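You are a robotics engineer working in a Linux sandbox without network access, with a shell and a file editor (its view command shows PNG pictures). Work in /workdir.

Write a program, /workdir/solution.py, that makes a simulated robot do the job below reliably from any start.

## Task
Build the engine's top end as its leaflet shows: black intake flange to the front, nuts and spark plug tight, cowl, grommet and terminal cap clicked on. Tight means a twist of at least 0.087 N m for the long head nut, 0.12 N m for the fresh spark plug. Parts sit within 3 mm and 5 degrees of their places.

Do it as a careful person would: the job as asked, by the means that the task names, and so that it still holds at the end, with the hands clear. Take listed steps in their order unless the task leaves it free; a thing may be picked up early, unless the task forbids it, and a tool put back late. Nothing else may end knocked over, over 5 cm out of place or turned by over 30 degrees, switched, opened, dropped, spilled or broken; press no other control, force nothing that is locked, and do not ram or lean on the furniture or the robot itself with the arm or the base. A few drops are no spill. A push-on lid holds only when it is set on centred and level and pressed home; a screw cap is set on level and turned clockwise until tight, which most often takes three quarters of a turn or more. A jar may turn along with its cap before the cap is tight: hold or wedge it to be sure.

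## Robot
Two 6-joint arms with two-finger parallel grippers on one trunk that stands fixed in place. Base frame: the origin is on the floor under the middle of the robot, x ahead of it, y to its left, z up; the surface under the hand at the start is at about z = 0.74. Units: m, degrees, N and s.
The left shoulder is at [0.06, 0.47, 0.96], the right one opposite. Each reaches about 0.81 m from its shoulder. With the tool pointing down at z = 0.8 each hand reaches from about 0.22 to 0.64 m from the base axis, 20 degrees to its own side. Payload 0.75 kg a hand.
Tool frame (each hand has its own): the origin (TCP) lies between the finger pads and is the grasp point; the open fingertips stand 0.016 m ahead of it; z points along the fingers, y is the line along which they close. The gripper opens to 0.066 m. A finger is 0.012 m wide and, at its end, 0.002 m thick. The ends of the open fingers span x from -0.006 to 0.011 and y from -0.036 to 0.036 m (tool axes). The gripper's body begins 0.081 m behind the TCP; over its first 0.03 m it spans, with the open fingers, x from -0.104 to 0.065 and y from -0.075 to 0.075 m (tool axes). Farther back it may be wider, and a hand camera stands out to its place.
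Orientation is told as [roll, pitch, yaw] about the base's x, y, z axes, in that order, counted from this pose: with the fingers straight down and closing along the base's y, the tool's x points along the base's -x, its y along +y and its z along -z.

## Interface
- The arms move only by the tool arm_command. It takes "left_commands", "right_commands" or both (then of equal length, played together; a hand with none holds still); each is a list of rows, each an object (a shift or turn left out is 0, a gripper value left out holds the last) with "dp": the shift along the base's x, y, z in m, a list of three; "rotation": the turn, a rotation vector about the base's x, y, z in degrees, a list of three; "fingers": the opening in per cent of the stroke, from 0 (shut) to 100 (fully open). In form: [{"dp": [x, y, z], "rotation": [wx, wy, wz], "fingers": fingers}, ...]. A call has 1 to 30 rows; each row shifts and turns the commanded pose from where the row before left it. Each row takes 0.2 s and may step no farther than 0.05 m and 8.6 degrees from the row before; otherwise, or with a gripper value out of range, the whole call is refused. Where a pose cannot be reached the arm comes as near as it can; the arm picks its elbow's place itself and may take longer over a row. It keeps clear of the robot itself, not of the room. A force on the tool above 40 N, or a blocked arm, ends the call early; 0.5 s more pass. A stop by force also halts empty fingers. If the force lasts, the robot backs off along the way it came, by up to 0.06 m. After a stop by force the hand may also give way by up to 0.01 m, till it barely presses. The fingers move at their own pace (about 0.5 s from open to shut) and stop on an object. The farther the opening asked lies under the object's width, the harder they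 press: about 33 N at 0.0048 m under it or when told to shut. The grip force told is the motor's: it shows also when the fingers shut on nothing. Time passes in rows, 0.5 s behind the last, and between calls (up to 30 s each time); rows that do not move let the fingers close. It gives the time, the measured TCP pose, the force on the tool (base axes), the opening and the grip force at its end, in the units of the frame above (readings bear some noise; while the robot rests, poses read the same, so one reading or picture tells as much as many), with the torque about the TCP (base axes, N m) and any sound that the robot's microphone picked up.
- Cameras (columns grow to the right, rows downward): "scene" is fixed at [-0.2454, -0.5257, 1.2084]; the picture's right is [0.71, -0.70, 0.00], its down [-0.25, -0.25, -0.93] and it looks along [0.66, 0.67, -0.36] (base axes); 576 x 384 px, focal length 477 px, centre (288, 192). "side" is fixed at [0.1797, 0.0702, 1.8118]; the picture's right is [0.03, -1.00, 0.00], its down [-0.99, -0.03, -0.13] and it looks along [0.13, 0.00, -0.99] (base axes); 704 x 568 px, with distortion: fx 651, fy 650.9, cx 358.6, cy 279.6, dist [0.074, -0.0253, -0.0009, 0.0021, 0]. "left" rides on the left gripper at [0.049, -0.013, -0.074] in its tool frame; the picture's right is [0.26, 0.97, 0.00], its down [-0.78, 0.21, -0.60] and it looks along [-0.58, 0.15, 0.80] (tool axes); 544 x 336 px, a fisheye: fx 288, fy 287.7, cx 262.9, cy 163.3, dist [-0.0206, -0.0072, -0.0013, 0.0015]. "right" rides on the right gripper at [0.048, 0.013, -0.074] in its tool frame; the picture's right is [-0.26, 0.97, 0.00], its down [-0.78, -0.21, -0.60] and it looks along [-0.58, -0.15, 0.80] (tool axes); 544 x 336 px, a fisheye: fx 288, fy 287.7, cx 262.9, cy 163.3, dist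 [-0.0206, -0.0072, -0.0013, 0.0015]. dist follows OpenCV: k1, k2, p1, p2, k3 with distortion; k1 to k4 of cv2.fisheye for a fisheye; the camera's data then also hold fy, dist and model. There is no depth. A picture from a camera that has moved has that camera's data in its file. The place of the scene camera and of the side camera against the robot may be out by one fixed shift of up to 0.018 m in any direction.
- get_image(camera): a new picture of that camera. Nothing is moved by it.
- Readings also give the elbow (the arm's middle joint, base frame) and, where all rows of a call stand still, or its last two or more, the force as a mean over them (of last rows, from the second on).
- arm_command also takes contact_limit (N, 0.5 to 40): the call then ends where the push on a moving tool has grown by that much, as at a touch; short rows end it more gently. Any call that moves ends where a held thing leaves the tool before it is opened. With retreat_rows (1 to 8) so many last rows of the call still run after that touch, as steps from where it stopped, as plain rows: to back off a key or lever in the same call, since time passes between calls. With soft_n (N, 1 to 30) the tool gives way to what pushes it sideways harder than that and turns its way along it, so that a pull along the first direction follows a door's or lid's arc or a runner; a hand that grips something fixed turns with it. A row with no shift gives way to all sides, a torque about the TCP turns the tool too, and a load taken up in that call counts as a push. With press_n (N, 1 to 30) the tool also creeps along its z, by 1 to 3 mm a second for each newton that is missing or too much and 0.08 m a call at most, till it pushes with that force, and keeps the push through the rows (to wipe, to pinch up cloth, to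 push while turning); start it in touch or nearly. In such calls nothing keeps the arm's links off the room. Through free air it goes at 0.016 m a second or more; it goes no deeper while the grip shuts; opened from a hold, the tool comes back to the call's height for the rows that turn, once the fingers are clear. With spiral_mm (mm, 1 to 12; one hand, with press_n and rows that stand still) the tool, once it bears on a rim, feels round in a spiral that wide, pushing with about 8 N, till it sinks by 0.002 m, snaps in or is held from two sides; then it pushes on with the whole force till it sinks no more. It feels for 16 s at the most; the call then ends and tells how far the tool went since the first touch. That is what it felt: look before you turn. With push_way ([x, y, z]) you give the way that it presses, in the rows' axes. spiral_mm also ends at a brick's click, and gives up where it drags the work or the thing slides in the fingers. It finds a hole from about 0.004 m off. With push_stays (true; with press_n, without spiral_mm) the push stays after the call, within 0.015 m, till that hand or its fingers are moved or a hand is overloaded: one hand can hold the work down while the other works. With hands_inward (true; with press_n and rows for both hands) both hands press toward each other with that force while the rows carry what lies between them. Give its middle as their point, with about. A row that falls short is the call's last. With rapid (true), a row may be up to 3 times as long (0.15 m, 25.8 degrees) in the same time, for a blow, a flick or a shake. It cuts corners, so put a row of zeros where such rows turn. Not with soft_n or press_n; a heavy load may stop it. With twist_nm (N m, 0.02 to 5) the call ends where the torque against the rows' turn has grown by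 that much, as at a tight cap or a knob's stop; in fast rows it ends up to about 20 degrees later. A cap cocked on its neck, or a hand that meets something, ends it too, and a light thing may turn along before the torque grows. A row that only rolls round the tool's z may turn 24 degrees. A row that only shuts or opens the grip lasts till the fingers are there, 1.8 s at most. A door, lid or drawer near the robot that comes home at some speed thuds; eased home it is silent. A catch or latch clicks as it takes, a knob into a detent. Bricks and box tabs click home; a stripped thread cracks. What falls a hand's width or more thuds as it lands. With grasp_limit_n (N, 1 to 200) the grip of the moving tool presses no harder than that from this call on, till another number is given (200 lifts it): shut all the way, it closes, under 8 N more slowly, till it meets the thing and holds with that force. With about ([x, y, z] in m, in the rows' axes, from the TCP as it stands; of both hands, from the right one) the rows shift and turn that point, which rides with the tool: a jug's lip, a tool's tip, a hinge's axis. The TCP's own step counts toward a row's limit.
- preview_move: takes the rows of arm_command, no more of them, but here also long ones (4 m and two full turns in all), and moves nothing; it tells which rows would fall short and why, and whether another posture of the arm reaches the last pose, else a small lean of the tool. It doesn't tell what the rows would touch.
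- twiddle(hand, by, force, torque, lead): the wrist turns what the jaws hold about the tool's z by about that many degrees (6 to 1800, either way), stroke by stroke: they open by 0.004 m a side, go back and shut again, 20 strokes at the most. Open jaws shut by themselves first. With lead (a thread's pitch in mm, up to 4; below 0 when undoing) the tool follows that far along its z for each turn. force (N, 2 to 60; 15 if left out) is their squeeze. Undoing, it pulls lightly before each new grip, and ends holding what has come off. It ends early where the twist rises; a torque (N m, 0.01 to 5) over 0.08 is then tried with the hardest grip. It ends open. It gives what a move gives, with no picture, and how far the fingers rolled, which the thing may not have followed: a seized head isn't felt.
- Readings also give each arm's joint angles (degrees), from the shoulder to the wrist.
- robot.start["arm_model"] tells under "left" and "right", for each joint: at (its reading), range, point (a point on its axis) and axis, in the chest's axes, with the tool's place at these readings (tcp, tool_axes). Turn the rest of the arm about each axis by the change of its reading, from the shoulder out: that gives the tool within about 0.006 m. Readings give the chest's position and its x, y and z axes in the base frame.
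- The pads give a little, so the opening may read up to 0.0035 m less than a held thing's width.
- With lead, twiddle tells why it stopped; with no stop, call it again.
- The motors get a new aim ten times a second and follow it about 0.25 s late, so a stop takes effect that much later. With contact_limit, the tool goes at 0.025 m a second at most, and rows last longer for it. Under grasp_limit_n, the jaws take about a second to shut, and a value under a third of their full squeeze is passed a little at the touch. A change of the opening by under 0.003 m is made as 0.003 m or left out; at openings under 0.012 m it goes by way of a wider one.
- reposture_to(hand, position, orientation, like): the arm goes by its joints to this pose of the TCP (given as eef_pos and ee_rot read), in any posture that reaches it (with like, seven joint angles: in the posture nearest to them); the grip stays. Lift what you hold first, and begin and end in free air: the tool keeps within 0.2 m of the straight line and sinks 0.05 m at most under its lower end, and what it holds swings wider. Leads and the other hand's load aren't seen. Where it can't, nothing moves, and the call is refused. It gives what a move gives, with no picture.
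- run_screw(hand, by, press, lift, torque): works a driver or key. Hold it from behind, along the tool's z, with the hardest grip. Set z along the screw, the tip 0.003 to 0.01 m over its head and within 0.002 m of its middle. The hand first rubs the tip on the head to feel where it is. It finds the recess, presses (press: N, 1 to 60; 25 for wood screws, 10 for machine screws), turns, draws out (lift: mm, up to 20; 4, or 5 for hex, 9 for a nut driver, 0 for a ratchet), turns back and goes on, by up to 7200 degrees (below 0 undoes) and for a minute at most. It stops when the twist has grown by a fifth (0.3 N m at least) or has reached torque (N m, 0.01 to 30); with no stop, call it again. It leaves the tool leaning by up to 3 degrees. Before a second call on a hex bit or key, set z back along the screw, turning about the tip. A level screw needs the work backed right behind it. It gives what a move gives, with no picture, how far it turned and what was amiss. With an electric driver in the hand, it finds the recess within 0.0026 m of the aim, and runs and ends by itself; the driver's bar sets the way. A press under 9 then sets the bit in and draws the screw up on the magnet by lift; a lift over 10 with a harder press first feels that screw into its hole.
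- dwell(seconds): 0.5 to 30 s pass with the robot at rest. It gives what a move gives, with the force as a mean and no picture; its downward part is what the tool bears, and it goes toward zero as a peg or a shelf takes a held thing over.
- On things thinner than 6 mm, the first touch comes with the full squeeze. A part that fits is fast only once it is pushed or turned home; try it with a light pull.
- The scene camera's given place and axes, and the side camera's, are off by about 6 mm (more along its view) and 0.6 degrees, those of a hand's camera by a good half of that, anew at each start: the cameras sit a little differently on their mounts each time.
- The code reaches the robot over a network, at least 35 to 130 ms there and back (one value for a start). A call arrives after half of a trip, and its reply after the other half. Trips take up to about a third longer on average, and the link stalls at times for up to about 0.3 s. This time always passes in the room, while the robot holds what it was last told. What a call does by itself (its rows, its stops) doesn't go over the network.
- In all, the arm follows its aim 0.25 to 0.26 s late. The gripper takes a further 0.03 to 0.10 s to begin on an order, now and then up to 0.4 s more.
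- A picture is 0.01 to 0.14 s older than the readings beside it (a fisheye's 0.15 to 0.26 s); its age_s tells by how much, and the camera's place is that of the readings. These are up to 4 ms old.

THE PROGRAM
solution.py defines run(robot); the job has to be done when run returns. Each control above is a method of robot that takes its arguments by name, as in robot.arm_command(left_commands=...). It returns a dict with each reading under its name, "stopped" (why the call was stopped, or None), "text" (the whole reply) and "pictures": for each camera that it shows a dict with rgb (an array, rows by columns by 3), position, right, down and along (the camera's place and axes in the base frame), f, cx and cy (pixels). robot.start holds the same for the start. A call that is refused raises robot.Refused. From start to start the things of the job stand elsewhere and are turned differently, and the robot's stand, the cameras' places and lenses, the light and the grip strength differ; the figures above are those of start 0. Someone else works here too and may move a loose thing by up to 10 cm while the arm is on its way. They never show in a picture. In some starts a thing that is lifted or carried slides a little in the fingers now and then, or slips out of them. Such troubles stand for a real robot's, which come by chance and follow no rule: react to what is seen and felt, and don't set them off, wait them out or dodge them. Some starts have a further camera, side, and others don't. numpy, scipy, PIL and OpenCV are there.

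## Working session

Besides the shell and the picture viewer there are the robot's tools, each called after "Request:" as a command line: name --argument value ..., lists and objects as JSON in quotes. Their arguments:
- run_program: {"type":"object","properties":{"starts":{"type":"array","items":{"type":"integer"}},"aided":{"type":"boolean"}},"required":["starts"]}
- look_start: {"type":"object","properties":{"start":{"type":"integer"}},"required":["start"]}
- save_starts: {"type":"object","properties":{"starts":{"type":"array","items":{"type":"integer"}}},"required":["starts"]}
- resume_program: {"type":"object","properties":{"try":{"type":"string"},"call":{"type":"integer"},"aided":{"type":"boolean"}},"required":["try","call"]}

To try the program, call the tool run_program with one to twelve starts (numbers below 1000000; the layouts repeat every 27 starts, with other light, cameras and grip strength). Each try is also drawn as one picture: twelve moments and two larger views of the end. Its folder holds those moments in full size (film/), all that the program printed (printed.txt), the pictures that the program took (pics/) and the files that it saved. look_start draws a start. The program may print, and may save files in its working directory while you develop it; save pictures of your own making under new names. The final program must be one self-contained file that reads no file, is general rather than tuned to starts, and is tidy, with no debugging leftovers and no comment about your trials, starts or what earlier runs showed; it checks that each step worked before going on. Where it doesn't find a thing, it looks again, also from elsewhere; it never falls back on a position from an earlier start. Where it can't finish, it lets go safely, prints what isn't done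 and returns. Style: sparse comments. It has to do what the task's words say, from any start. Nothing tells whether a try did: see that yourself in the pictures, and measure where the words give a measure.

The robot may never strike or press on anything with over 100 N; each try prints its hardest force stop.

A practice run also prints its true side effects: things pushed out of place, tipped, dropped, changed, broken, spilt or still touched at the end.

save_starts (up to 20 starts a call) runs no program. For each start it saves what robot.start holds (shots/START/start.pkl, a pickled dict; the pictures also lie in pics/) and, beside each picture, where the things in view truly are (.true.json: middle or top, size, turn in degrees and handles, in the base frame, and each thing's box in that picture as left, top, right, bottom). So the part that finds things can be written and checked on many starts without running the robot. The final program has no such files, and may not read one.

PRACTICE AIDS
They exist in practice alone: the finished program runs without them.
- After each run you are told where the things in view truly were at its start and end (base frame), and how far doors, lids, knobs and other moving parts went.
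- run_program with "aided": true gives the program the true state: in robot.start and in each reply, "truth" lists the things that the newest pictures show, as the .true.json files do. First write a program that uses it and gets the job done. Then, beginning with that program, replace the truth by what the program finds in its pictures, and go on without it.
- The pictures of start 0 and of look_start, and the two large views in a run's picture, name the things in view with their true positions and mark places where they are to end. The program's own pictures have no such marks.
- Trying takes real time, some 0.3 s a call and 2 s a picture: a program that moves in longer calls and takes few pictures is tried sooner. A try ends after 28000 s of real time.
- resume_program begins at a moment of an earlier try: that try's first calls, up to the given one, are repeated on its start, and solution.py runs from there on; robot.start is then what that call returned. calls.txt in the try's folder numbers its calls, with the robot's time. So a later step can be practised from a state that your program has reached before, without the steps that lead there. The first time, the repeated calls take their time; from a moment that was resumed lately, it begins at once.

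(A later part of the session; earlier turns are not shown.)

```bash
cd /workdir; cat w/src/m_hands.py w/src/n_run.py
```

```text
# ---------------------------------------------------------------- handling

def between_pads(shape, grip, gap):
    """Whether a shape that sat like this in the hand would touch the pads."""
    x, y, z = (carry(grip, shape.edges[:, :3]) - TIP).T
    return ((np.abs(y) > gap / 2 - 1.5) & (z < 0.5) & (x > 0.36 * z - 5.5) & (x < 5.5 - 0.2 * z)).any()


def swivels(part):
    """A held part's pose in the hand, and the poses that it may have turned to."""
    pivot = shift(*TIP - [0, 0, 3])
    tilts = pivot @ turn('y', sorted(range(-48, 49, 6), key=abs)) @ inverse(pivot)
    return np.concatenate([tilts @ part.local @ turn('z', yaw) for yaw in ((0, 30) if part.kind.period == 60 else (0,))])


def register(views, anchors, blockers, fingers=None):
    """Finds the hands of these views against the anchors. Barrel and head have some play on the studs while these show."""
    free = {view.hand: (view.hand.local, spread(0.25, 0.8)) for view in views}
    kinds = [getattr(body, 'kind', None) for body in anchors]
    if NUT not in kinds and len(views) > 1:
        free.update({body: (body.local, spread([0.01, 0.01, 0.3], [0.3, 0.3, 0.01])) for body, kind in zip(anchors, kinds) if kind in (BARREL, HEAD)})
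    pairs = [(view, body) for view in views for body in anchors] + [(view, fingers) for view in views[1:] if fingers]
    refine(pairs, free, blockers, (7, 5, 4, 3, 2, 1.5))
    return pairs, free


def measure(arm, watcher, anchors):
    """Finds the hand against the anchors, and the held part in the hand."""
    part, before, own = arm.held, arm.held.local, arm.look()
    views = [own] + ([watcher.look()] if watcher else [])
    part.parent, fingers = own.hand, Frame(np.eye(4), hand_shape(own.gap), own.hand)
    known, free = register(views, anchors, [fingers, part], fingers)
    give = 0.3 if part.kind is WASHER else 1.5
    pairs, loose, reach = [(view, part) for view in views], spread([2, 5, 2], [give, 0.7, give]), 3 + part.kind.radius / 3
    search(part, views, anchors + [fingers], swivels(part), box_grid(reach / 14, reach, 0.8, reach), loose)
    free[part] = part.local, loose
    support = refine(known + pairs, free, [fingers], (1.5, 1.5, 1.5))[0]
    shot(views, [part, fingers] + anchors, part)
    log('measure', ' '.join('%.2f/%d' % support[k] for k in pairs), 'anchors', ' '.join('%.2f' % share({k: v for k, v in support.items() if k[0] is w and k[1] is not part} or {0: (0, 0)}) for w in views), 'hand', offset(own.hand.local, free[own.hand][0]).round(1), 'grip', offset(part.local, before).round(1), 'at', part.pose[:3, 3].round(1), 'lean %.1f gap %.1f' % (lean(part.pose), own.gap), 'F', arm.reading('force').round(), error_of(part))
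    part.parent = arm
    for view in views:
        view.arm.trust(view)
    if share({pair: support[pair] for pair in pairs}) < 0.3:
        part.local = before
        raise Trouble(f'the {part.kind.name} does not show in the fingers')


def lift(arm, height):
    arm.steer(shift(z=height) @ arm.hand)


def release(arm):
    part = arm.held
    arm.relax()
    part.local, part.parent, arm.held = part.pose, None, None
    arm.fingers(arm.gap + 9)
    lift(arm, max(carry(part.pose, part.shape.corners)[:, 2].max() - carry(arm.hand, TIP)[2], 0) + 16)


def come_down(arm, T, away):
    """Lowers the open fingers to T. Where they land on something, they try again a step further away."""
    for k in range(4):
        arm.hover(shift(z=5 + 3 * norm(away)) @ T, 0.8, tries=4)
        arm.step(T)
        miss = arm.miss(T)
        log('at grasp', miss.round(1), 'F', arm.reading('force').round())
        if miss[2] > 3.6:
            T = shift(*away) @ T
        if norm(miss[:2]) < 1.3 and -2 < miss[2] < 1.2 + 1.2 * min(k, 2) or miss[2] > 10:
            break
    return miss[2] < 3.6


def touch_down(arm, T):
    """Rests the fingertips on the surface at T."""
    depth = 1.8
    for _ in range(5):
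        arm.hover(shift(z=3.5) @ T, 0.7, tries=3)
        arm.step(shift(z=-depth) @ T)
        miss = arm.miss(T)
        log('touch', miss.round(2), 'F', arm.reading('force').round())
        if miss[2] < 0.9 - depth:
            depth += 0.8
        elif norm(miss[:2]) < 1.2:
            break


def pick(bench, arm, part, way, views):
    kind, relief = part.kind, bench.relief()
    grasp, width, pinch = kind.tools[way], kind.widths[way], kind.pinched[way]
    T = part.pose @ grasp
    rise = max(relief.reach_depth(arm, arm.calibration.joints(T), 6), carry(part.pose, part.shape.corners)[:, 2].max() - carry(T, TIP)[2]) + 12
    travel(arm, arm.reach(shift(z=rise) @ T), relief)
    view, around = arm.look(), neighbours(bench.bodies(), part.middle)
    fit(part, views + [view], around, spread(2, 1.5))
    part.settle()
    support, count = refine([(view, part)], {}, around, (1.5,))[0][view, part]
    log('last look %.2f/%d' % (support, count), offset(view.hand.local, arm.hand).round(1), error_of(part))
    if support < 0.6 * part.sure and count > 15 and not part.doubted:
        shot([view], [part], part)
        part.doubted = True
        raise Trouble(f'the {kind.name} seems to have moved')
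    arm.trust(view)
    T = part.pose @ grasp
    arm.fingers(width + (5.5 if pinch else 8))
    arm.steer(shift(z=11) @ T)
    bench.tried.append(T)
    if pinch:
        touch_down(arm, T)
        arm.fingers(width - (3 if kind is WASHER else 1.6), 200)  # a limit would stall the fingers on the surface
    elif come_down(arm, T, 1.7 * part.pose[:2, 2] * np.sign(part.pose[2, 2]) * (kind is WASHER)):
        arm.fingers(width - 4 if kind is GROMMET else 0, kind.squeeze)
    log('gap %.1f for' % arm.gap, width, 'force', arm.reading('grip_force'), 'miss', arm.miss(T).round(1))
    if not width - 5 < arm.gap < width + 2 + 0.1 * width * (kind.period == 60) or arm.reading('grip_force') < 1.5:
        arm.fingers(width + 8)
        lift(arm, rise)
        raise Trouble(f'the fingers missed the {kind.name}')
    on_engine = part.foot > DECK - 10
    part.local = inverse(arm.hand) @ part.pose
    part.local[1, 3] = inverse(grasp)[1, 3]
    part.parent, part.doubted, arm.held, arm.held_gap = arm, False, part, arm.gap
    lift(arm, bench.relief().depth(part.pose[None, :3, 3], 30) + 12 if on_engine else rise + 8)


def set_down(bench, arm, goal, look=True):
    part, relief = arm.held, bench.relief()

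    def lowest():
        T = goal @ inverse(part.local)
        fingers = carry(T, finger_skin(round(arm.gap) + 3, 4))
        return shift(z=max(relief.depth(fingers, 0), relief.arm_depth(arm, arm.joints(T)) - 2)) @ T
    travel(arm, arm.reach(shift(z=22) @ lowest()), relief)
    if look and part.kind is not WASHER:
        measure(arm, None, neighbours(bench.bodies(), goal[:3, 3], 110))
    T = lowest()
    arm.hover(shift(z=5) @ T, 0.8, tries=4)
    arm.step(shift(z=-1) @ T)
    log('set down', offset(part.pose, goal).round(1), 'F', arm.reading('force').round())
    release(arm)
    part.local = shift(*(part.middle - carry(goal, [0, 0, part.kind.height / 2]))[:2]) @ goal


def watch(bench, arm, poses):
    """Puts the other arm where its camera has a good view of the held part as this arm brings it to these poses."""
    part, watcher, relief = arm.held, bench.rig.other(arm), bench.relief()
    target = carry(poses[0], [0, 0, min(part.kind.height / 2, 8)])
    views, grid = camera_poses(watcher, target, [170, 200, 240], np.arange(10, 61, 10),
                               heading(target - watcher.base[:3, 3]) + np.arange(-60, 61, 15), [-40, 0, 40])
    Q, hand = watcher.calibration.joints(views), poses[0] @ inverse(part.local)
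    ok = np.flatnonzero(joint_margin(Q) > 4)
    for pose in poses:
        ok = ok[apart(watcher, Q[ok], arm, arm.calibration.joints(pose @ inverse(part.local))) > 15] if len(ok) else ok
    ok = ok[relief.reach_depth(watcher, Q[ok], 10) == 0] if len(ok) else ok
    if not len(ok):
        return None
    own = unit(target - carry(hand, arm.mount[:3, 3]))
    blockers = [Frame(hand, hand_shape(arm.gap))] + bench.stack()
    points = carry(poses[0], part.shape.edges[::len(part.shape.edges) // 60 + 1, :3])
    cost = {}
    for i in ok:
        if tuple(grid[i, :3]) not in cost:
            eye = carry(views[i], watcher.mount[:3, 3])
            cost[tuple(grid[i, :3])] = (100 * np.any([hidden(body, points, eye) for body in blockers], 0).mean()
                                        + 40 * (unit(target - eye) @ own) ** 2 + 0.15 * grid[i, 0] + 0.4 * abs(grid[i, 1] - 28))
    for i in sorted(ok, key=lambda i: cost[tuple(grid[i, :3])] + 0.1 * abs(grid[i, 3]))[:12:2]:
        if route(watcher, Q[i], relief)[1] < 3:
            log('watch', grid[i].round(), round(cost[tuple(grid[i, :3])]))
            travel(watcher, Q[i], relief)
            return watcher
    return None


def swing(arm, pose, tool, start, end):
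    """Joint readings that carry the tool clockwise round a part's axis, from one angle to another."""
    angles = np.linspace(start, end, int(abs(end - start) / 7.6) + 2)[1:]
    return [q for q in arm.joints(pose @ turn('z', -angles) @ tool) if joint_margin(q) > -4]


def has_entered(part, seat, top):
    depth, aside, slant = top - part.foot, norm((part.pose - seat.pose)[:2, 3]), lean(part.pose)
    if part.kind is WASHER:
        return depth > 0.6 + 0.5 * aside + 0.06 * slant and aside < 2 and slant < 20
    spare = depth - min(top - seat.z - seat.drop - 2.3, 2)
    return spare > 0 and aside < min(1.8 + 0.4 * spare, 2.8) and slant < 7


def lower(bench, arm, seat, goal):
    """Brings the held part over its seat and threads it down to where it can be let go. Gives the arm that watched."""
    part, stack, end = arm.held, bench.stack(), seat.z + seat.drop

    def at(z, aside=(0, 0)):
        yaw = heading((part.pose if part.kind.period in (0, 60) else goal)[:, 0])
        return shift(*goal[:2, 3] + aside, z) @ turn('z', yaw)

    def descend(z):
        for stop in np.linspace(part.foot, z, max(int((part.foot - z + 28) / 30), 0) + 1)[1:]:
            arm.steer(at(stop) @ inverse(part.local))
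            measure(arm, watcher, stack)
            if part.foot > stop + 5:
                raise Trouble(f'the {part.kind.name} sticks on its way down')

    grip = part.local
    travel(arm, arm.reach(shift(z=seat.clear + 16 - goal[2, 3]) @ goal @ inverse(grip)), bench.relief())
    watcher = watch(bench, arm, [at(seat.gates[0][0] + 8), at(seat.clear + 16), goal] + [goal @ turn('z', -60)] * bool(seat.lead))
    measure(arm, watcher, stack)
    for top, bottom in seat.gates:
        descend(top + 9)
        for k in range(8):
            if lean(inverse(grip) @ part.local) > 22:
                raise Trouble(f'the {part.kind.name} has turned in the fingers')
            aside = 0.35 * np.sqrt(k) * np.array([np.cos(2.4 * k), np.sin(2.4 * k)])
            (arm.hover if top == seat.gates[0][0] else arm.step)(at(top + 3.5, aside) @ inverse(part.local))
            log('hover', offset(part.pose, at(top)).round(1))
            arm.step(at(bottom, aside) @ inverse(part.local))
            if seat.lead:
                arm.follow(swing(arm, at(bottom + 1), inverse(part.local), 0, 60))
            measure(arm, watcher, stack)
            if has_entered(part, seat, top):
                break
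            lift(arm, top + 6 - part.foot)
            if seat.lead and part.foot < top:  # the thread holds it
                break
        else:
            raise Trouble(f'the {part.kind.name} does not go on')
    if not seat.lead:
        descend(end)
    return watcher


def find_on_seat(seat, views, stack):
    """Finds the seat's part on or just over its seat. Gives the share of its edges that the best two views show."""
    part, loose = seat.part, spread([1.5, 1.5, 5], 1)
    register(views, [body for body in stack if body is not part], [part])
    level = seat.pose @ turn('z', heading(part.pose[:, 0]))
    guesses = [level, part.pose]
    if seat.lead:
        guesses += list(level @ turn('z', np.array([15, 30, 45])))
    if part.kind is WASHER:
        guesses += [level @ turn('z', way) @ turn('y', angle) @ turn('z', -way) for angle in (18, 33) for way in range(0, 360, 45)]
        stack, loose = stack + [Frame(seat.pose, Shape(rod(4.4, -0.5, 12)))], spread([2, 2, 5], 0.4)  # its hole tells nothing
    search(part, views, stack, guesses, box_grid(0.4, 1.2, 1.2, seat.drop / 2 + 1.5) + [0, 0, seat.drop / 2 + 1], loose)
    support = refine([(view, part) for view in views], {}, stack, (1.5,))[0]
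    return share(dict(sorted(support.items(), key=lambda item: share(dict([item])))[-2:]))


def best_tool(bench, part, place, tools, widths, costs, stroke=False):
    """The arm, the turn about a place and the tool that suit best for working on a mounted part."""
    relief, options = bench.relief([part]), []
    for arm in bench.rig.arms:
        cost = effort(arm, place @ EVERY_15[:, None] @ tools, widths, 30, relief, relief) + costs
        cost = over_a_stroke(cost) if stroke else cost
        options.append((cost.min(), arm, *np.unravel_index(cost.argmin(), cost.shape)))
    cost, arm, i, way = min(options, key=lambda option: option[0])
    log('best tool', arm.side, round(cost), 'yaw', 15 * i, 'tilt %.0f' % lean(tools[way] @ DOWN))
    if np.isinf(cost):
        raise Trouble(f'no arm can work on the {part.kind.name}')
    return arm, EVERY_15[i], way


def approach(bench, arm, T):
    """Brings the empty hand over T and finds it there against the engine."""
    bench.park(bench.rig.other(arm))
    arm.fingers(WIDE)
    relief = bench.relief()
    travel(arm, arm.reach(shift(z=relief.reach_depth(arm, arm.calibration.joints(T), 6) + 14) @ T), relief)
    view = arm.look()
    before = view.hand.local
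    bench.learn(view)
    log('approach', offset(view.hand.local, before).round(1))


def tighten(bench, seat):
    """Runs a nut or plug down in strokes of a sixth of a turn. Once it is tight, the fingers ride up on its corners."""
    part, kind = seat.part, seat.kind
    flats = kind.widths[0]
    ways = kind.widths == flats
    z, tools = min(part.foot, seat.z + seat.drop), kind.tools[ways]
    arm, yaw, way = best_tool(bench, part, seat.pose, tools, kind.widths[ways] + 2, kind.costs[ways], stroke=True)
    tool, opening = tools[way], flats + 9.5

    def place():
        return shift(z=z - seat.z) @ seat.pose @ yaw
    begin = (heading(yaw[:, 0]) - heading(part.pose[:, 0])) % 60
    approach(bench, arm, place() @ turn('z', -begin) @ tool)
    arm.fingers(opening)
    arm.steer(place() @ turn('z', -begin) @ tool)
    arm.follow([0] + swing(arm, place(), tool, begin, 60) + [opening] + swing(arm, place(), tool, 60, 0), grasp_limit_n=12)
    narrowest, stalls, gaps = flats - 0.3, 0, [0]
    for stroke in range(int(6 * seat.drop / seat.lead) + 30):
        if norm(arm.miss(place() @ tool)) > 1.2:
            arm.step(place() @ tool)
        pause = 53 if stroke % 2 else 23
        arm.follow([0] + swing(arm, place(), tool, 0, pause), grasp_limit_n=FIRM[kind] if stalls else 12)
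        gaps.append(arm.gap)
        arm.follow(swing(arm, place(), tool, pause, 60) + [opening] + swing(arm, place(), tool, 60, 0))
        stalls = stalls + 1 if max(gaps[-2:]) > narrowest + 0.055 * flats else 0
        narrowest, z = min(narrowest, gaps[-1]), max(z - seat.lead / 6, seat.z)
        if stalls == 5 or gaps[-1] < flats - 3:
            break
    log('strokes', len(gaps), ' '.join('%.1f' % g for g in gaps))
    lift(arm, kind.height + 10)
    part.local = place()
    return stalls == 5


def press_home(bench, seat, limit):
    """Presses on the top of a part with both fingertips."""
    part, gap = seat.part, PRESS_GAP[seat.kind]
    corner, tilts = TIP + [4.7, 0, 0], np.arange(12, 61, 6)
    tools = tool_pose((0, 0, part.kind.height), 0, tilts) @ shift(*-corner)
    place = shift(*part.pose[:3, 3])
    arm, yaw, way = best_tool(bench, part, place, tools, np.full(len(tools), gap - 7), 0.5 * tilts)
    T = place @ yaw @ tools[way]
    approach(bench, arm, T)
    arm.fingers(gap)
    arm.steer(shift(z=11) @ T)
    arm.hover(shift(z=5) @ T)
    arm.step(shift(z=-1) @ T)
    for _ in range(16):
        force, miss = arm.reading('force'), carry(arm.hand, corner) - carry(T, corner)
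        log('press', miss.round(1), force.round(), bench.rig.clicks)
        if force[2] > (20 if bench.rig.clicks > seat.clicks else limit) or miss[2] < -9 or not arm.shove(corner, np.r_[0.4 * force[:2], -3.5]):
            break
    arm.relax()
    lift(arm, 30)


FIRM = {NUT: 26, PLUG: 20}
PRESS_GAP = {COWL: 30.7, GROMMET: 27.5, CAP: 3.0}


# ---------------------------------------------------------------- the job

class Job:
    TRIES = 14

    def __init__(self, robot):
        self.rig = Rig(robot)
        self.bench, self.seats = Bench(self.rig), seats()

    def get_ready(self):
        for arm in self.rig.arms:
            arm.move(arm.parked)
        for arm in self.rig.arms:
            if not (any(fit_fingers(arm) for _ in range(3)) and find_engine(arm, self.bench.engine) and calibrate(arm, self.bench.engine)):
                raise Trouble(f'the {arm.side} camera could not find the engine')
            self.bench.park(arm)
        self.bench.survey(Bench.WHOLE)

    def deliver(self, seat):
        """Takes a part one leg of its way: to a place for a new grip, or to its seat."""
        bench, kind = self.bench, seat.kind
        planners = [Planner(bench, part, seat) for part in bench.find(kind)]
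        if not planners:
            raise Missing(f'the {kind.name} cannot be found')
        planner = min(planners, key=lambda p: min(p.at_rest(arm).min() for arm in self.rig.arms) - 100 * p.part.staged)
        part, looked = planner.part, {}
        cost, arm, way, twin, stage = planner.first_leg()
        while arm not in looked:
            looked[arm] = bench.examine(arm, part)
            cost, arm, way, twin, stage = planner.first_leg()
        if np.isinf(cost):
            raise Trouble(f'no arm can take the {kind.name}')
        bench.park(self.rig.other(arm))
        part.local = part.local @ twin
        pick(bench, arm, part, way, looked[arm])
        grip = inverse(part.local)[None], kind.widths[[way]]
        if stage is not None:
            set_down(bench, arm, stage[planner.at_stage(arm, stage, *grip).argmin()])
            part.staged = True
            return
        poses, cost = planner.at_seat(arm, *grip)
        watcher = lower(bench, arm, seat, poses[cost.argmin()])
        release(arm)
        seat.part, part.mounted = part, True
        arm.fingers(WIDE)
        self.check(seat, [arm.look()] + ([watcher.look()] if watcher else []))

    def close_looks(self, seat):
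        """A picture of the seat from each arm."""
        views, relief = [], self.bench.relief()
        for arm in self.rig.arms:
            self.bench.park(self.rig.other(arm))
            arm.fingers(WIDE)
            views.append(self.bench.vantage(arm, seat.pose[:3, 3] + [0, 0, 5], 130 + seat.kind.radius, 35, 0, relief))
        return [view for view in views if view]

    def check(self, seat, views=(), enough=0.36):
        """Gives the height of the seat's part over it. Where it is not on its seat, it counts as loose again or as lost."""
        part, kind, stack = seat.part, seat.kind, self.bench.stack()
        support = find_on_seat(seat, views, stack) if views else 0
        if support < 0.5 or not seat.is_met():
            log('doubt %.2f' % support, (part.pose - seat.pose)[:3, 3].round(1), round(lean(part.pose)))
            views = list(views) + self.close_looks(seat)
            support = find_on_seat(seat, views, stack)
        shot(views, stack, part)
        miss = (part.pose - seat.pose)[:3, 3]
        log('check', kind.name, '%.2f' % support, miss.round(1), 'lean %.1f yaw %.0f' % (lean(part.pose), heading(part.pose[:, 0])), error_of(part))
        seen = support > enough
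        if not (seen and seat.is_met()):
            seat.part, part.mounted = None, False
            if not seen:
                self.bench.forget(part)
            raise Trouble(f'the {kind.name} is not on its seat')
        aside = miss[:2] * (kind not in (WASHER, NUT))
        part.local = shift(*aside, miss[2] * (miss[2] > 2.2 and kind.height > 3)) @ seat.pose @ turn('z', heading(part.pose[:, 0]))
        return miss[2]

    def secure(self, seat):
        """Tightens the seat's part or clicks it on, where it needs that. True once it holds."""
        if seat.lead:
            tight = tighten(self.bench, seat)
            return self.check(seat) < 2.2 and tight
        if seat.kind in PRESS_GAP:
            for limit in 27, 34:
                press_home(self.bench, seat, limit)
                if self.rig.clicks > seat.clicks:
                    break
            self.check(seat)
            if self.rig.clicks == seat.clicks:
                seat.part.mounted, seat.part = False, None
                return False
        return True

    def free_hands(self, seat):
        """After trouble: sets down what is still held, or writes it off as lost."""
        for arm in self.rig.arms:
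            part = arm.held
            if part and not arm.slipped:
                if norm(part.pose[:2, 3]) < 50:
                    lift(arm, max(seat.clear + 14 - part.foot, 5))
                planner, grip = Planner(self.bench, part, seat), (inverse(part.local)[None], np.array([arm.gap]))
                poses = np.concatenate(list(planner.stages()) or [part.pose[None]])
                cost = planner.at_stage(arm, poses, *grip)[:, 0] + 0.02 * norm(poses[:, :2, 3] - part.pose[:2, 3])
                set_down(self.bench, arm, poses[cost.argmin()], look=False)
            elif part:
                part.local, part.parent, arm.held, arm.slipped = part.pose, None, None, False
                arm.fingers(arm.held_gap + 8)
                lift(arm, 30)
                if norm(part.pose[:2, 3]) < 60:
                    part.local = shift(z=seat.drop) @ seat.pose @ turn('z', heading(part.pose[:, 0]))
                    seat.part, part.mounted = part, True
                    self.check(seat, enough=0.47)
                else:
                    self.bench.forget(part)
            elif depth := self.bench.relief().reach_depth(arm, arm.q, 2):
                arm.fingers(arm.gap + 4)
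                lift(arm, min(depth, 60) + 10)

    def mount(self, seat):
        below = [s.part for s in self.seats if s.done and s.kind is CENTRED_ON.get(seat.kind)]
        if below:
            seat.pose[:2, 3] = below[0].pose[:2, 3]
        for _ in range(self.TRIES):
            try:
                self.free_hands(seat)
                if seat.part is None:
                    seat.clicks = self.rig.clicks
                    self.deliver(seat)
                if seat.part and self.secure(seat):
                    seat.done, self.bench.tried = True, []
                    return
            except Missing:
                raise
            except Trouble as trouble:
                log('TROUBLE', trouble)
                print(f'Trying again: {trouble}.')
        raise Trouble(f'the {seat.kind.name} could not be fitted')

    def stand_clear(self):
        seat = next((seat for seat in self.seats if not seat.done), self.seats[-1])
        for step in [lambda: self.free_hands(seat)] * 2 + [lambda arm=arm: self.bench.park(arm) for arm in self.rig.arms]:
            try:
                step()
            except Trouble as trouble:
                print(f'While standing clear: {trouble}.')


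CENTRED_ON = {PLUG: HEAD, COWL: HEAD, GROMMET: COWL, CAP: PLUG}


def run(robot):
    job = Job(robot)
    try:
        job.get_ready()
        for seat in job.seats:
            job.mount(seat)
    except Trouble as trouble:
        print(f'Stopped: {trouble}.')
    job.stand_clear()
    left = [seat.kind.name for seat in job.seats if not seat.done]
    print('Not done: ' + ', '.join(left) + '.' if left else 'The top end is built.')
```

```bash
cd /workdir; cat w/src/c_parts.py w/src/j_bench.py w/src/k_plan.py
```

```text
# ---------------------------------------------------------------- the hand and the engine

LENS_RIM = 1.02
TIP = np.array([3.0, 0.0, 16.75])
WIDE = 66.0


def finger_solids(gap, show=''):
    """Each finger is a wedge under a thick root; its pad leans in toward the tip."""
    out = []
    for s in (1, -1):
        def section(x0, x1, y0, y1):
            return rectangle(x1 - x0, y1 - y0, x=(x0 + x1) / 2, y=s * (gap + y0 + y1) / 2)
        waist = section(-23.6, 15.2, 5.3, 25.2)
        out.append(Solid(waist, -52, 0, section(-4.75, 4.7, 0.1, 2.8), show=show, place=shift(*TIP)))
        out.append(Solid(section(-31, 27, 7, 30), -72, -52, waist, show='', place=shift(*TIP)))
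    return out


def finger_lines(gap):
    """The edges of the fingers that their own camera sees."""
    def pad(x, slope, back):
        return [x + slope * back, gap / 2 + 0.07 + 0.101 * back, -back]

    def flank(back):
        return [4.69 + 0.2026 * back, gap / 2 + 2.79 + 0.431 * back, -back]
    lines = [(pad(-4.76, -0.362, 2), pad(-4.76, -0.362, 58), 22), (flank(2), flank(50), 22),
             (pad(-2.8, 0, 0), pad(2.7, 0, 0), 8), (pad(6.1, 0, 71.8), pad(17.1, 0, 71.8), 6),
             (pad(-4.91, 0.2026, 28), pad(-4.91, 0.2026, 58), 10), (pad(5.36, -0.364, 28), pad(5.36, -0.364, 50), 8)]
    return Wires([(TIP + np.multiply(a, [1, s, 1]), TIP + np.multiply(b, [1, s, 1]), n) for a, b, n in lines for s in (1, -1)])


STUDS = 20.0 * np.array([(1, 1), (-1, 1), (-1, -1), (1, -1)])
DECK, PISTON_TOP, STUD_TOP = 81.85, 109.95, 156.9
CRANK = shift(z=46) @ turn('y', 90)
CRANKCASE = Shape(
    Solid(rectangle(111.3, 131.4, x=9.8), 0.7, 5, pitch=4),
    Solid(rectangle(56.4, 60.4, 6), DECK - 8, DECK, holes=[(0, 0, 18.45)], show='thc'),
    Solid(rectangle(62, 62), 5, DECK - 6, show=''),
    Solid(rectangle(44, 96), 5, 14, show=''),
    rod(16.78, DECK - 8, PISTON_TOP, show='tsc'),
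    rod(42, 28, 61, place=CRANK, show=''), rod(18, -44, -28, place=CRANK, show=''), rod(7, -60, -44, place=CRANK, show=''),
    *[rod(2.57, DECK, STUD_TOP - 1.4, x=x, y=y, show='s', pitch=2.5) for x, y in STUDS],
    *[rod(2.75, STUD_TOP - 1.4, STUD_TOP, 1.6, x=x, y=y, pitch=0.4) for x, y in STUDS],
    *[rod(4.75, 5, 9.7, x=9.8 + 46.15 * a, y=56 * b, pitch=4) for a in (1, -1) for b in (1, -1)])


# ---------------------------------------------------------------- the parts

def tool_pose(point, azimuth, tilt, roll=0.0):
    """The tool at a point, leaning by tilt from straight down so that it points along the azimuth."""
    return shift(*point) @ turn('z', azimuth) @ turn('y', -np.asarray(tilt)) @ turn('z', roll) @ DOWN


def grips(point, width, azimuths=(0,), bite=5.0, tilts=range(-60, 61, 6), dislike=0, asides=(0,)):
    """Ways to hold a part at a point that lies bite behind the fingertips: pose of the tool, width, cost, and False for no pinch."""
    return [(tool_pose(point, azimuth, tilt) @ shift(*[aside, 0, bite] - TIP), width,
             dislike + 4 * abs(aside) + abs(tilt) * (0.3 if tilt > 0 else 0.45), False)
            for aside in asides for azimuth in azimuths for tilt in tilts]


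def pinches(width, azimuth, dislike):
    """Ways to take a thin part off a surface, with the fingertips' lower corner on that surface."""
    out = []
    for side in 1, -1:
        for tilt, inset in (0, 3.7), (0, 2.2), (6, 0.5), (12, 0), (18, 0), (26, -0.5), (34, -0.5):
            tool = tool_pose((-side * inset, 0, 0.4), 0, side * tilt) @ shift(*-TIP - [side * 4.7, 0, 0])
            out.append((turn('z', azimuth) @ tool, width, dislike + 1.5 * tilt + 5 * (3.7 - inset), True))
    return out


def stud_holes(radius):
    return [(x, y, radius) for x, y in STUDS]


class Kind:
    """A sort of thing, in a frame at the middle of its foot.

    It looks the same when turned by period (0: round) or, if it flips, upside down. It may stand at any of the levels,
    or lie with its axis at the height lies, or after a fall at one of the slants. sure is the share of its edges that has to show.
    """

    def __init__(self, name, period, *solids, tint, sure, count=1, squeeze=200, ways=(), flips=False, lies=None, levels=(0,), slants=()):
        self.name, self.period, self.squeeze, self.flips, self.lies = name, period, squeeze, flips, lies
        self.tint, self.sure, self.count = np.array(tint), sure, count
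        self.shape = Shape(*solids)
        self.height, self.radius = float(self.shape.corners[:, 2].max()), float(norm(self.shape.corners[:, :2]).max())
        if ways:
            self.tools, self.widths, self.costs, self.pinched = map(np.array, zip(*ways))
        self.turns = turn('z', np.arange(0, 360, period or 15))
        self.twins = EVERY_15 if period == 60 else self.turns  # the jaws turn a hexagon to their own yaw
        if flips:
            self.twins = np.r_[self.twins, shift(z=self.height) @ turn('x', 180) @ self.twins]
        yaws = np.arange(0, period or 1, min(20, 300 / self.radius))
        self.rests = [shift(z=z) @ turn('z', yaw) for z in levels for yaw in yaws]
        if lies:
            self.rests += [self.lying(yaw) for yaw in range(0, 180 if flips else 360, 12)]
        self.falls = []
        for T in (turn('z', yaw) @ turn('y', slant) @ turn('z', 30) @ shift(z=-self.height / 2) for slant in slants for yaw in range(0, 360, 12)):
            self.falls.append(shift(z=-carry(T, self.shape.corners)[:, 2].min()) @ T)

    def lying(self, yaw):
        return shift(z=self.lies) @ turn('z', yaw) @ turn('y', 90) @ turn('z', 30) @ shift(z=-self.height / 2)


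STEEP = range(-138, 139, 6)
FLAT = range(30, 61, 6)
RIB = 15.0
BORE = [(0, 0, 17.13)] + stud_holes(3.47)
INTAKE = shift(z=24) @ turn('y', -90)

BASE_GASKET = Kind(
    'base gasket', 180,
    Solid(rectangle(55.8, 59.8, 6), 0, 1.5, holes=[(0, 0, 19.1)] + stud_holes(3.75)),
    ways=grips((0, 0, 0.7), 60, bite=8, dislike=4) + grips((0, 0, 0.7), 56, [90], 8) + grips((0, -15, 0.7), 56, [90], 8, FLAT, 20)
    + pinches(60, 0, 30) + pinches(56, 90, 30),
    squeeze=6, levels=(0, RIB), tint=(0, -0.5, -0.1), sure=0.6)
BARREL = Kind(
    'barrel', 360,
    Solid(rectangle(58.1, 64, 7.5), 1.9, 47.8, holes=BORE, show='tbsc'),
    Solid(rectangle(53.8, 53.8, 5.9), 47.8, 48, holes=BORE, show='thc'),
    Solid(rectangle(21.6, 27.3, 3), 29, 34.2, place=INTAKE, show='ts'), rod(5.5, 34.2, 34.3, place=INTAKE, show='t'),
    ways=grips((0, 0, 42), 58, [90, 270], 4) + grips((0, 24, 41), 16, [0, 180], 6, dislike=15)
    + grips((0, -24, 41), 16, [0, 180], 6, dislike=15),
    tint=(-0.15, -0.03, 0.09), sure=0.52)
COPPER_GASKET = Kind(
    'copper gasket', 180,
    Solid(rectangle(53.9, 53.9, 6), 0, 1, holes=[(0, 0, 17.6)] + stud_holes(3.75)),
    ways=grips((0, 0, 0.5), 54, [0, 90], 8) + pinches(54, 0, 30) + pinches(54, 90, 30),
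    squeeze=6, levels=(0, RIB), tint=(-0.2, 0.25, -0.17), sure=0.6)
HEAD = Kind(
    'head', 180,
    Solid(rectangle(58, 64, 7.2), 2.2, 13.8, holes=stud_holes(3.62), show='tbshc'), Solid(rectangle(54, 54, 6), 0, 2.2, show=''),
    rod(11.3, 13.8, 27.2, show='ts'), rod(8, 27.2, 27.25, holes=[(0, 0, 7.07)], show='hc'),
    ways=grips((0, 0, 22.5), 22, range(0, 180, 15), 4), tint=(-0.15, -0.04, 0.11), sure=0.5)
WASHER = Kind(
    'washer', 0,
    rod(6.95, 0, 1.6, holes=[(0, 0, 3.46)], show='tbhc', pitch=1),
    ways=grips((0, 0, 0.8), 14, bite=3.3, asides=(0, -2, 2)) + pinches(14, 0, 15),
    count=4, squeeze=12, flips=True, levels=(0, 6, RIB), tint=(0, -0.03, 0.13), sure=0.62)
WASHER.rests += [shift(z=z) @ turn('z', yaw) @ turn('x', slant) for z, slant in ((9.6, 31), (11, 45)) for yaw in range(0, 360, 90)]
NUT = Kind(
    'nut', 60,
    Solid(polygon(10, 6), 0, 16, holes=[(0, 0, 2.97)], show='tbshc', pitch=1),
    ways=grips((0, 0, 11), 10, bite=3, tilts=STEEP) + grips((0, 0, 10), 10, bite=1, tilts=STEEP, dislike=6),
    count=4, flips=True, lies=5.0, tint=(-0.25, 0.08, -0.35), sure=0.4)
PLUG = Kind(
    'spark plug', 60,
    rod(6.65, 0, 7.85, show='bs'), rod(8.95, 7.85, 11.9, show='bs'), Solid(polygon(18.9, 6), 11.9, 19, show='tbsc'),
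    rod(7.35, 19, 25.8, 5.3, show='s'), rod(5.3, 25.8, 36.9, show='ts'), rod(2.85, 39, 45.1, show='ts'),
    ways=grips((0, 0, 16.5), 19, bite=3, tilts=STEEP) + grips((0, 0, 32), 10.6, bite=4, tilts=STEEP, dislike=25),
    lies=9.5, levels=(0, 4.7), slants=(55, 74, 104, 118), tint=(-0.1, 0, 0.07), sure=0.44)
COWL = Kind(
    'cowl', 180,
    Solid(rectangle(64.8, 70.9, 9.1), 0, 32.7, holes=[(0, 0, 14.7)], show='tbs'), rod(18.8, 32.7, 43, holes=[(0, 0, 14.7)], show='tshc'),
    *[Solid(rectangle(43.5, 3, y=y), 32.6, 32.7, show='t') for y in (-30.1, -24.05, 24.05, 30.1)],
    ways=grips((0, 0, 39.5), 37.6, range(0, 180, 15), 3), tint=(-0.9, 0.84, 0.2), sure=0.5)
GROMMET = Kind(
    'grommet', 0,
    rod(20.9, 6.6, 13.4, holes=[(0, 0, 11.7)], show='tbs'), rod(20.9, 13.4, 15, 18.3, holes=[(0, 0, 11.7)], show='th'),
    rod(14.5, 0, 6.6, holes=[(0, 0, 11.8)], show='bsh'),
    ways=grips((0, 0, 11), 41.8, bite=2.5) + grips((-11, 0, 11), 39, bite=2.5, tilts=FLAT, dislike=20)
    + grips((0, 16.3, 11), 9.2, bite=2.5, dislike=25) + grips((0, -16.3, 11), 9.2, bite=2.5, dislike=25),
    squeeze=10, tint=(-1.05, 0, 0.08), sure=0.55)
CAP = Kind(
    'terminal cap', 0,
    rod(8.7, 0, 30, show='bs'), rod(8.7, 30, 32.5, 6.4, show='tbs'), rod(8, 0, 0.1, holes=[(0, 0, 6)], show='hc'),
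    ways=grips((0, 0, 23), 17.4, bite=4, tilts=STEEP), lies=8.7, tint=(-0.45, 0.42, -0.45), sure=0.6)

RACK_RIBS, RAIL_RIBS = (-66, -22, 22, 66), (-60, -30, 30, 60)
RACK = Kind(
    'washer rack', 180,
    Solid(rectangle(24, 160), 0, 6, show='tsc'), *[Solid(rectangle(24, 8.4, y=y), 6, RIB, show='tsc') for y in RACK_RIBS],
    tint=(-0.2, 0.1, -0.09), sure=0.46)
RAILS = Kind(
    'gasket rails', 180,
    Solid(rectangle(40, 160), 0, 6, show='tsc'), *[Solid(rectangle(40, 8, y=y), 6, RIB, show='tsc') for y in RAIL_RIBS],
    tint=(-0.2, 0.1, -0.12), sure=0.36)
BLOCK = Kind('plug block', 90, Solid(rectangle(34, 34), 0, 15.6, show='tbsc'), tint=(-0.4, 0.13, -0.14), sure=0.55)

KINDS = BARREL, COWL, BASE_GASKET, COPPER_GASKET, HEAD, GROMMET, RAILS, RACK, BLOCK, CAP, PLUG, NUT, WASHER
SHARES_GROUND = {RAILS: (BASE_GASKET, COPPER_GASKET), BASE_GASKET: (RAILS,), COPPER_GASKET: (RAILS,), PLUG: (BLOCK,), WASHER: (RACK, RAILS)}


class Part(Frame):
    def __init__(self, kind, pose):
        super().__init__(pose, kind.shape)
        self.kind, self.mounted, self.staged, self.doubted = kind, False, False, False

    @property
    def middle(self):
        return carry(self.pose, [0, 0, self.kind.height / 2])

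    @property
    def foot(self):
        return self.pose[2, 3]

    @property
    def sure(self):
        """A washer that leans is dull and shows less."""
        return self.kind.sure * (0.7 if self.kind is WASHER and abs(self.pose[2, 2]) < 0.92 else 1)

    def settle(self):
        """Takes a resting part as level where its lean is too small to be real."""
        axis, middle = self.pose[:3, 2] * np.sign(self.pose[2, 2]), self.middle
        if norm(axis[:2]) * max(self.kind.radius, self.kind.height) < 1.3:
            self.local = nudged(self.local, np.r_[np.degrees(np.cross(axis, [0, 0, 1])), 0, 0, 0])
            self.local = shift(*middle - self.middle) @ self.local


class Seat:
    """Where a part goes. On the way down it has to pass gates, each from an upper height of its foot to a lower."""

    def __init__(self, kind, z, gates, clear=STUD_TOP, xy=(0, 0), drop=0.0, lead=None):
        self.kind, self.pose, self.gates, self.clear, self.drop, self.lead = kind, shift(*xy, z), gates, clear, drop, lead
        self.z, self.part, self.done, self.clicks = z, None, False, 0

    def is_met(self):
        """Whether its part is on it, or hangs where the next part or a turn will bring it down."""
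        miss = (self.part.pose - self.pose)[:3, 3]
        slant = 42 if self.kind is WASHER else 25 if self.kind.height < 3 else 7
        return norm(miss[:2]) < 3 and miss[2] < self.drop + 2.5 and lean(self.part.pose) < slant


def seats():
    head, plate, plug_top = DECK + 50.5, DECK + 64.5, 198.0
    crosswise = STUDS[[0, 2, 1, 3]]
    return [Seat(BASE_GASKET, DECK, [(STUD_TOP, 150)], drop=15),
            Seat(BARREL, DECK + 1.5, [(STUD_TOP, 148), (PISTON_TOP, 103)]),
            Seat(COPPER_GASKET, DECK + 49.5, [(STUD_TOP, 149)], drop=10),
            Seat(HEAD, head, [(STUD_TOP, 149)]),
            *[Seat(WASHER, plate, [(STUD_TOP, 152.8)], xy=xy, drop=7.3) for xy in crosswise],
            *[Seat(NUT, plate + 1.6, [(STUD_TOP, 152)], xy=xy, drop=6.4, lead=1.0) for xy in crosswise],
            Seat(PLUG, 152.8, [(161.7, 155)], clear=165, drop=5, lead=1.25),
            Seat(COWL, 136.2, [(146.5, 141)], clear=plug_top, drop=1),
            Seat(GROMMET, 174, [(179.2, 176)], clear=plug_top, drop=2),
            Seat(CAP, 182, [(190.5, 184.5)], clear=plug_top, drop=1.7)]


# ---------------------------------------------------------------- the table

class Bench:
    """What is known of the table, and the looks that keep it known."""
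    WHOLE = [(x, y) for ys in ((80, 210, 340), (-40, -150, -260)) for i, x in enumerate((-160, -30, 100)) for y in ys[::(-1) ** i]]

    def __init__(self, rig):
        self.rig, self.engine, self.things = rig, Frame(np.eye(4), CRANKCASE), []
        self.unknown, self.unseen = np.ones((2,) + GROUND.shape[:2], bool)
        self.last_seen, self.mirages, self.tried = {}, [], []
        x = np.arange(Relief.SIZE[0]) + Relief.CORNER[0]
        self.floor = np.tile(np.clip(2.3 * (x[:, None] - 140), 70, 280), Relief.SIZE[1]).astype(np.float32)

    def bodies(self, without=()):
        return [self.engine] + [p for p in self.things if p.parent is None and p not in without]

    def stack(self):
        return [self.engine] + [p for p in self.things if p.mounted]

    def loose(self, *kinds):
        return [p for p in self.things if p.kind in kinds and not p.mounted]

    def relief(self, without=()):
        return Relief(self.bodies(without), self.floor)

    def forget(self, part):
        self.last_seen[part.kind] = part.middle[:2]
        self.things.remove(part)

    def park(self, arm):
        if not arm.is_parked:
            travel(arm, arm.parked, self.relief())

    def vantage(self, arm, target, distance, elevation, azimuth, relief):
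        """Takes the best picture of the target that the arm can, the azimuth counted from its own side."""
        azimuth += heading(target - arm.base[:3, 3])
        poses, grid = camera_poses(arm, target, distance + np.array([0, 20, 45, 80, 130]), np.arange(20, 91, 5),
                                   azimuth + np.arange(-45, 46, 15), [0])
        Q = arm.calibration.joints(poses)
        cost = norm((grid - [distance, elevation, azimuth, 0]) / [2, 1, 1.5, 1]) + 999 * (joint_margin(Q) < 4)
        best = np.argsort(cost)[:min(150, (cost < 999).sum())]
        if len(best):
            best = best[(relief.reach_depth(arm, Q[best], 8) == 0) & (apart(arm, Q[best], self.rig.other(arm)) > 20)]
        for i in best[:40]:
            eye = carry(poses[i], arm.mount[:3, 3])
            if norm(target[:2]) < 50 or not any(hidden(body, target[None], eye).any() for body in self.stack()):
                travel(arm, Q[i], relief)
                return arm.look()
        return None

    def learn(self, view):
        """Improves an arm's calibration by a view that shows enough of the engine."""
        stack, hand = self.stack(), view.hand.local
        if sum(len(view.outline(body, stack)) for body in stack) > 120:
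            support, information = fit_view(view, stack, reach=8)
            if support > 0.6:
                view.arm.calibration.learn(view.q, view.hand.local, information)
                view.arm.trust(view)
                return True
        view.hand.local = hand
        return False

    def survey(self, spots, distance=280, lost=None):
        """Looks down on these spots and takes in what stands round them."""
        views, relief = [], self.relief()
        for arm in self.rig.arms:
            mine = [spot for spot in spots if (spot[1] > 20) == (arm.side == 'left')]
            if mine:
                self.park(self.rig.other(arm))
                arm.fingers(WIDE)
            for i, spot in enumerate(mine):
                view = self.vantage(arm, np.r_[spot, 0.0], distance, 85, 30 * (-1) ** i, relief)
                if view:
                    self.learn(view)
                    views.append(view)
        for view in views:
            view.hand.local = view.arm.calibration.hand(view.q)
        self.take_in(views, np.min([norm(GROUND - spot) for spot in spots], 0) < 0.5 * distance, lost)

    def take_in(self, views, area, lost=None):
        seen, taken = footprints(views)
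        self.unknown = np.where(seen & (area | self.unseen), taken, self.unknown) & ~covered([self.engine], 6)
        self.unseen &= ~seen
        ground = taken & area & on_table(self.unknown)
        for kind in KINDS:
            missing = kind.count - sum(p.kind is kind for p in self.things)
            if missing:
                below = self.loose(*SHARES_GROUND.get(kind, ()))
                free = (ground | covered(below) & area) & ~covered(self.bodies(below), 4)
                surface = Relief(below, np.full(Relief.SIZE, -0.01, np.float32))

                def allowed(part):
                    return ((kind.radius > 15 or free[cell(part.middle)]) and (kind is not WASHER or rests_on(part, surface))
                            and has_its_colour(part, nearest_views(views, part.middle, 3)))
                found = detect(kind, placements(kind, kind.rests + kind.falls * (kind is lost), free), views, self.bodies(), allowed, missing)
                log('found', kind.name, [(round(s, 2), np.round(p.middle), round(lean(p.pose))) for s, p in found])
                for _, thing in found:
                    if kind in (RAILS, RACK, BLOCK):
                        thing.local = shift(*thing.pose[:2, 3]) @ turn('z', heading(thing.pose[:, 0]))
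                    self.things.append(thing)
        self.unknown = without_shadows(self.unknown, covered(self.bodies(), 8))
        self.floor = clutter_heights(self.unknown, self.rig.left.base[0, 3] + 116)

    def searches(self, kind):
        """Ever more thorough sets of spots to look at, each with the distance to look from."""
        if kind in self.last_seen:
            yield self.last_seen.pop(kind) + 60 * np.array([(-1, -1), (-1, 1), (1, 1), (1, -1)]), 260
        for holder in self.loose(*SHARES_GROUND.get(kind, ())[:1]):
            yield carry(holder.pose, [(0, y * holder.kind.radius, 0) for y in np.linspace(-0.8, 0.8, 4)])[:, :2], 170
        yield self.WHOLE, 280
        count, _, stats, middles = cv2.connectedComponentsWithStats(opened(self.unknown, 2).astype(np.uint8))
        spots = [Relief.CORNER + CELL * middles[i, ::-1] for i in range(1, count) if 15 < stats[i, cv2.CC_STAT_AREA] < 2500]
        for spot in sorted(spots, key=norm)[:8]:
            yield spot + 12 * np.array([(-1, 0), (0, 1), (1, 0)]), 170
        yield np.add(self.WHOLE, 45), 240

    def find(self, kind):
        """The loose parts of a kind, searched for where none is known."""
        for spots, distance in () if self.loose(kind) else self.searches(kind):
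            self.survey(spots, distance, kind)
            if self.loose(kind):
                break
        return self.loose(kind)

    def examine(self, arm, part):
        """Takes close looks at a resting part and finds its pose anew."""
        kind, relief = part.kind, self.relief()
        self.park(self.rig.other(arm))
        arm.fingers(WIDE)
        views = [self.vantage(arm, part.middle, 135 + kind.radius, *way, relief) for way in ((55, 40), (80, -20))]
        views = [view for view in views if view]
        poses = [part.pose] + [shift(*part.middle[:2]) @ rest for rest in kind.rests + kind.falls * bool(lean(part.pose) > 20)]
        surface = Relief(self.bodies([part]), np.full(Relief.SIZE, -0.01, np.float32))
        found = detect(kind, poses, views, self.bodies([part]), lambda p: kind is not WASHER or rests_on(p, surface))
        log('examine', kind.name, arm.side, [(round(s, 2), p.middle - part.middle, round(lean(p.pose))) for s, p in found], error_of(found and found[0][1] or part))
        if not found:
            shot(views, [part], part)
            self.forget(part)
            raise Trouble(f'the {kind.name} is no longer where it was')
        part.local = found[0][1].local
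        fit(part, views, neighbours(self.bodies(), part.middle), spread(3, [2, 2, 1]))
        part.settle()
        shot(views, [part], part)
        for rack in self.loose(RACK) if kind is WASHER else ():
            part.local = part.local @ turn('z', heading(carry(inverse(part.pose), part.pose[:3, 3] + rack.pose[:3, 0])))
        if kind is BARREL:
            self.find_intake(arm, part, views, relief)
        return views

    def find_intake(self, arm, barrel, views, relief):
        evidence = intake_evidence(barrel, views, self.bodies())
        for side in 0, 180, 35, 215, -35, 145:
            azimuth = wrapped(heading(barrel.pose[:, 0]) + side - heading(barrel.middle - arm.base[:3, 3]))
            if abs(evidence) < 0.25 and abs(azimuth) < 115:
                view = self.vantage(arm, barrel.middle, 180, 40, azimuth, relief)
                evidence += intake_evidence(barrel, [view] if view else [], self.bodies())
        log('intake', evidence)
        if evidence < 0:
            barrel.local = barrel.local @ turn('z', 180)


# ---------------------------------------------------------------- choosing grips

def effort(arm, tools, widths, rise, near, far):
    """The cost of having the tool at each of these poses, and of lifting it from there.

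    The fingers must not reach into the relief near and should keep some way from the relief far.
    """
    Q = arm.calibration.joints(tools)
    margin = np.minimum(joint_margin(Q), joint_margin(arm.calibration.joints(shift(z=rise) @ tools)))
    cost = np.maximum(12 - margin, 0) ** 1.5 * 0.6 + np.maximum(np.abs(Q[..., 3]) - 45, 0) * 0.1 + np.abs(Q[..., 5]) * 0.02
    cost = np.where((margin > 0) & (tools[..., 2, 2] < -0.2), cost, np.inf)
    for width in np.unique(widths):
        at = np.isfinite(cost) & (widths == width)
        if at.any():
            points = carry(tools[at], finger_skin(min(round(width) + 7, WIDE), 4))
            shut = carry(tools[at], finger_skin(round(width) + 3, 4))
            struck = np.maximum(near.depth(points, 0), far.depth(shut, 0)) + near.depth(carry(tools[at], PALM), 4)
            cost[at] += (struck * (15 + 3 * struck) + 2 * far.depth(points, 2) + 0.6 * far.depth(points, 6)
                         + 12 * np.sqrt(near.arm_depth(arm, Q[at])) + 2 * np.sqrt(near.arm_depth(arm, Q[at], 10)))
    return cost


def over_a_stroke(cost):
    """For costs at turns of 15 degrees: the worst on the way from each to 60 degrees clockwise of it."""
    return np.max([np.roll(cost, k, 0) for k in range(5)], 0)


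class Planner:
    """Finds the cheapest way to bring a part to its seat, at once or by setting it down for a new grip."""
    REGRIP = 35

    def __init__(self, bench, part, seat):
        self.bench, self.part, self.seat, self.kind = bench, part, seat, part.kind
        self.clear = bench.relief([part])

    def at_seat(self, arm, tools, widths):
        """The poses that the seat allows, and the cost of each with each of these grips."""
        seat, bench = self.seat, self.bench
        pose = shift(z=seat.drop) @ seat.pose
        poses = pose @ (EVERY_15 if seat.lead else self.kind.turns)
        near = Relief(bench.bodies([self.part]) + [Part(self.kind, pose)] * (self.kind.radius > 15), bench.floor)
        far = self.clear if self.kind.radius < 15 else bench.relief([self.part] + bench.stack())
        cost = 1.5 * effort(arm, poses[:, None] @ tools, widths, seat.clear + 16 - pose[2, 3], near, far)
        return poses, over_a_stroke(cost) if seat.lead else cost

    def at_rest(self, arm):
        kind = self.kind
        near = self.bench.relief() if kind.radius > 15 else self.clear
        askew = (kind.period == 60) * (wrapped(heading(kind.twins[:, None, :, 0]), 60) * kind.radius / 42) ** 2
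        tools = (self.part.pose @ kind.twins)[:, None] @ kind.tools
        stale = sum(25 * (norm(tools[..., :3, 3] - T[:3, 3]) < 5) * ((tools[..., :3, :3] * T[:3, :3]).sum((-1, -2)) > 2.96) for T in self.bench.tried)
        return effort(arm, tools, kind.widths, 40, near, self.clear) + kind.costs + askew + stale + self.crowding(tools)

    def crowding(self, tools):
        """The cost of the fingers' coming near a rib as they shut on a washer. The relief is too coarse for that."""
        cost = 0
        for holder in self.bench.loose(RACK, RAILS) if self.kind is WASHER else ():
            points = carry(inverse(holder.pose) @ tools, np.r_[finger_ridges(12.6), finger_ridges(19.5)])
            for rib in holder.shape.solids[1:]:
                if norm(points.reshape(-1, 3).mean(0) - rib.middle) < 40:
                    cost = cost + 8 * np.maximum(2.2 - (points @ rib.normals.T - rib.levels).max(-1).min(-1), 0) ** 3
        return cost

    def stages(self):
        """Places to set the part down, each as the poses that come to the same."""
        kind, bench = self.kind, self.bench
        if kind.height < 3:
            ribs = {RACK: RACK_RIBS, RAILS: RAIL_RIBS} if kind is WASHER else {RAILS: (-45, 45)}
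            others = [p for p in bench.things if p is not self.part and p.kind not in (RACK, RAILS)]
            for pose in (holder.pose @ shift(0, y, RIB) for holder in bench.loose(*ribs) for y in ribs[holder.kind]):
                if all(norm(p.middle - pose[:3, 3]) > p.kind.radius + kind.radius + 6 for p in others):
                    yield shift(*pose[:3, 3]) @ turn('z', heading(pose[:, 0])) @ kind.turns
            if kind is COPPER_GASKET:
                return
        room = cv2.distanceTransform((self.clear.heights < 1).astype(np.uint8), cv2.DIST_L2, 3)
        for x, y in np.ndindex(5, 10):
            points = square_grid(24, 8).reshape(-1, 2).astype(int) + (55 * x - 150, 60 * y - 260)
            gaps = room[tuple((points - Relief.CORNER).T)]
            if gaps.max() > max(kind.radius + 14, 38):
                spot = shift(*points[np.minimum(gaps, kind.radius + 50).argmax()])
                yaws = range(0, 360, 45) if kind is BARREL else (0, 30) if kind.period == 60 else (0, 45, 90, 135) if kind is BASE_GASKET else (0,)
                yield from (spot @ turn('z', yaw) @ kind.turns for yaw in yaws)
                if lean(self.part.pose) > 45 and kind.lies:
                    yield from (spot @ kind.lying(yaw) @ kind.turns for yaw in range(0, 360, 60))

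    def at_stage(self, arm, poses, tools, widths):
        return effort(arm, poses[:, None] @ tools, widths, 30, self.clear, self.clear) + self.crowding(poses[:, None] @ tools)

    def first_leg(self):
        """The cost of the whole way, and for its first leg the arm, the grip, the part's twin and the stage, if any."""
        arms, kind = self.bench.rig.arms, self.kind
        start = np.array([self.at_rest(arm) for arm in arms])
        end = np.array([self.at_seat(arm, kind.tools, kind.widths)[1].min(0) for arm in arms]) + 60 * kind.pinched
        options = [(start.min(1) + end, None)]
        if options[0][0].min() > self.REGRIP + 15:
            for poses in self.stages():
                down = up = np.array([self.at_stage(arm, poses, kind.tools, kind.widths).min(0) for arm in arms])
                if kind.height < 3:
                    down = np.minimum(up, [self.at_stage(arm, shift(z=10) @ poses, kind.tools, kind.widths).min(0) + 25 for arm in arms])
                options.append((start.min(1) + down + (up + kind.costs + end).min() + self.REGRIP, poses))
        cost, stage = min(options, key=lambda option: option[0].min())
        side, way = np.unravel_index(cost.argmin(), cost.shape)
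        log('plan', kind.name, arms[side].side, 'cost %.0f direct %.0f' % (cost.min(), options[0][0].min()), 'pick %.0f' % start[side, :, way].min(), 'way', way, 'w', kind.widths[way], 'end %.0f' % end.min(), 'tilt %.0f' % lean(kind.tools[way] @ DOWN), '' if stage is None else 'stage %s lean %.0f' % (stage[0, :3, 3].round(), lean(stage[0])))
        return cost.min(), arms[side], way, kind.twins[start[side, :, way].argmin()], stage
```

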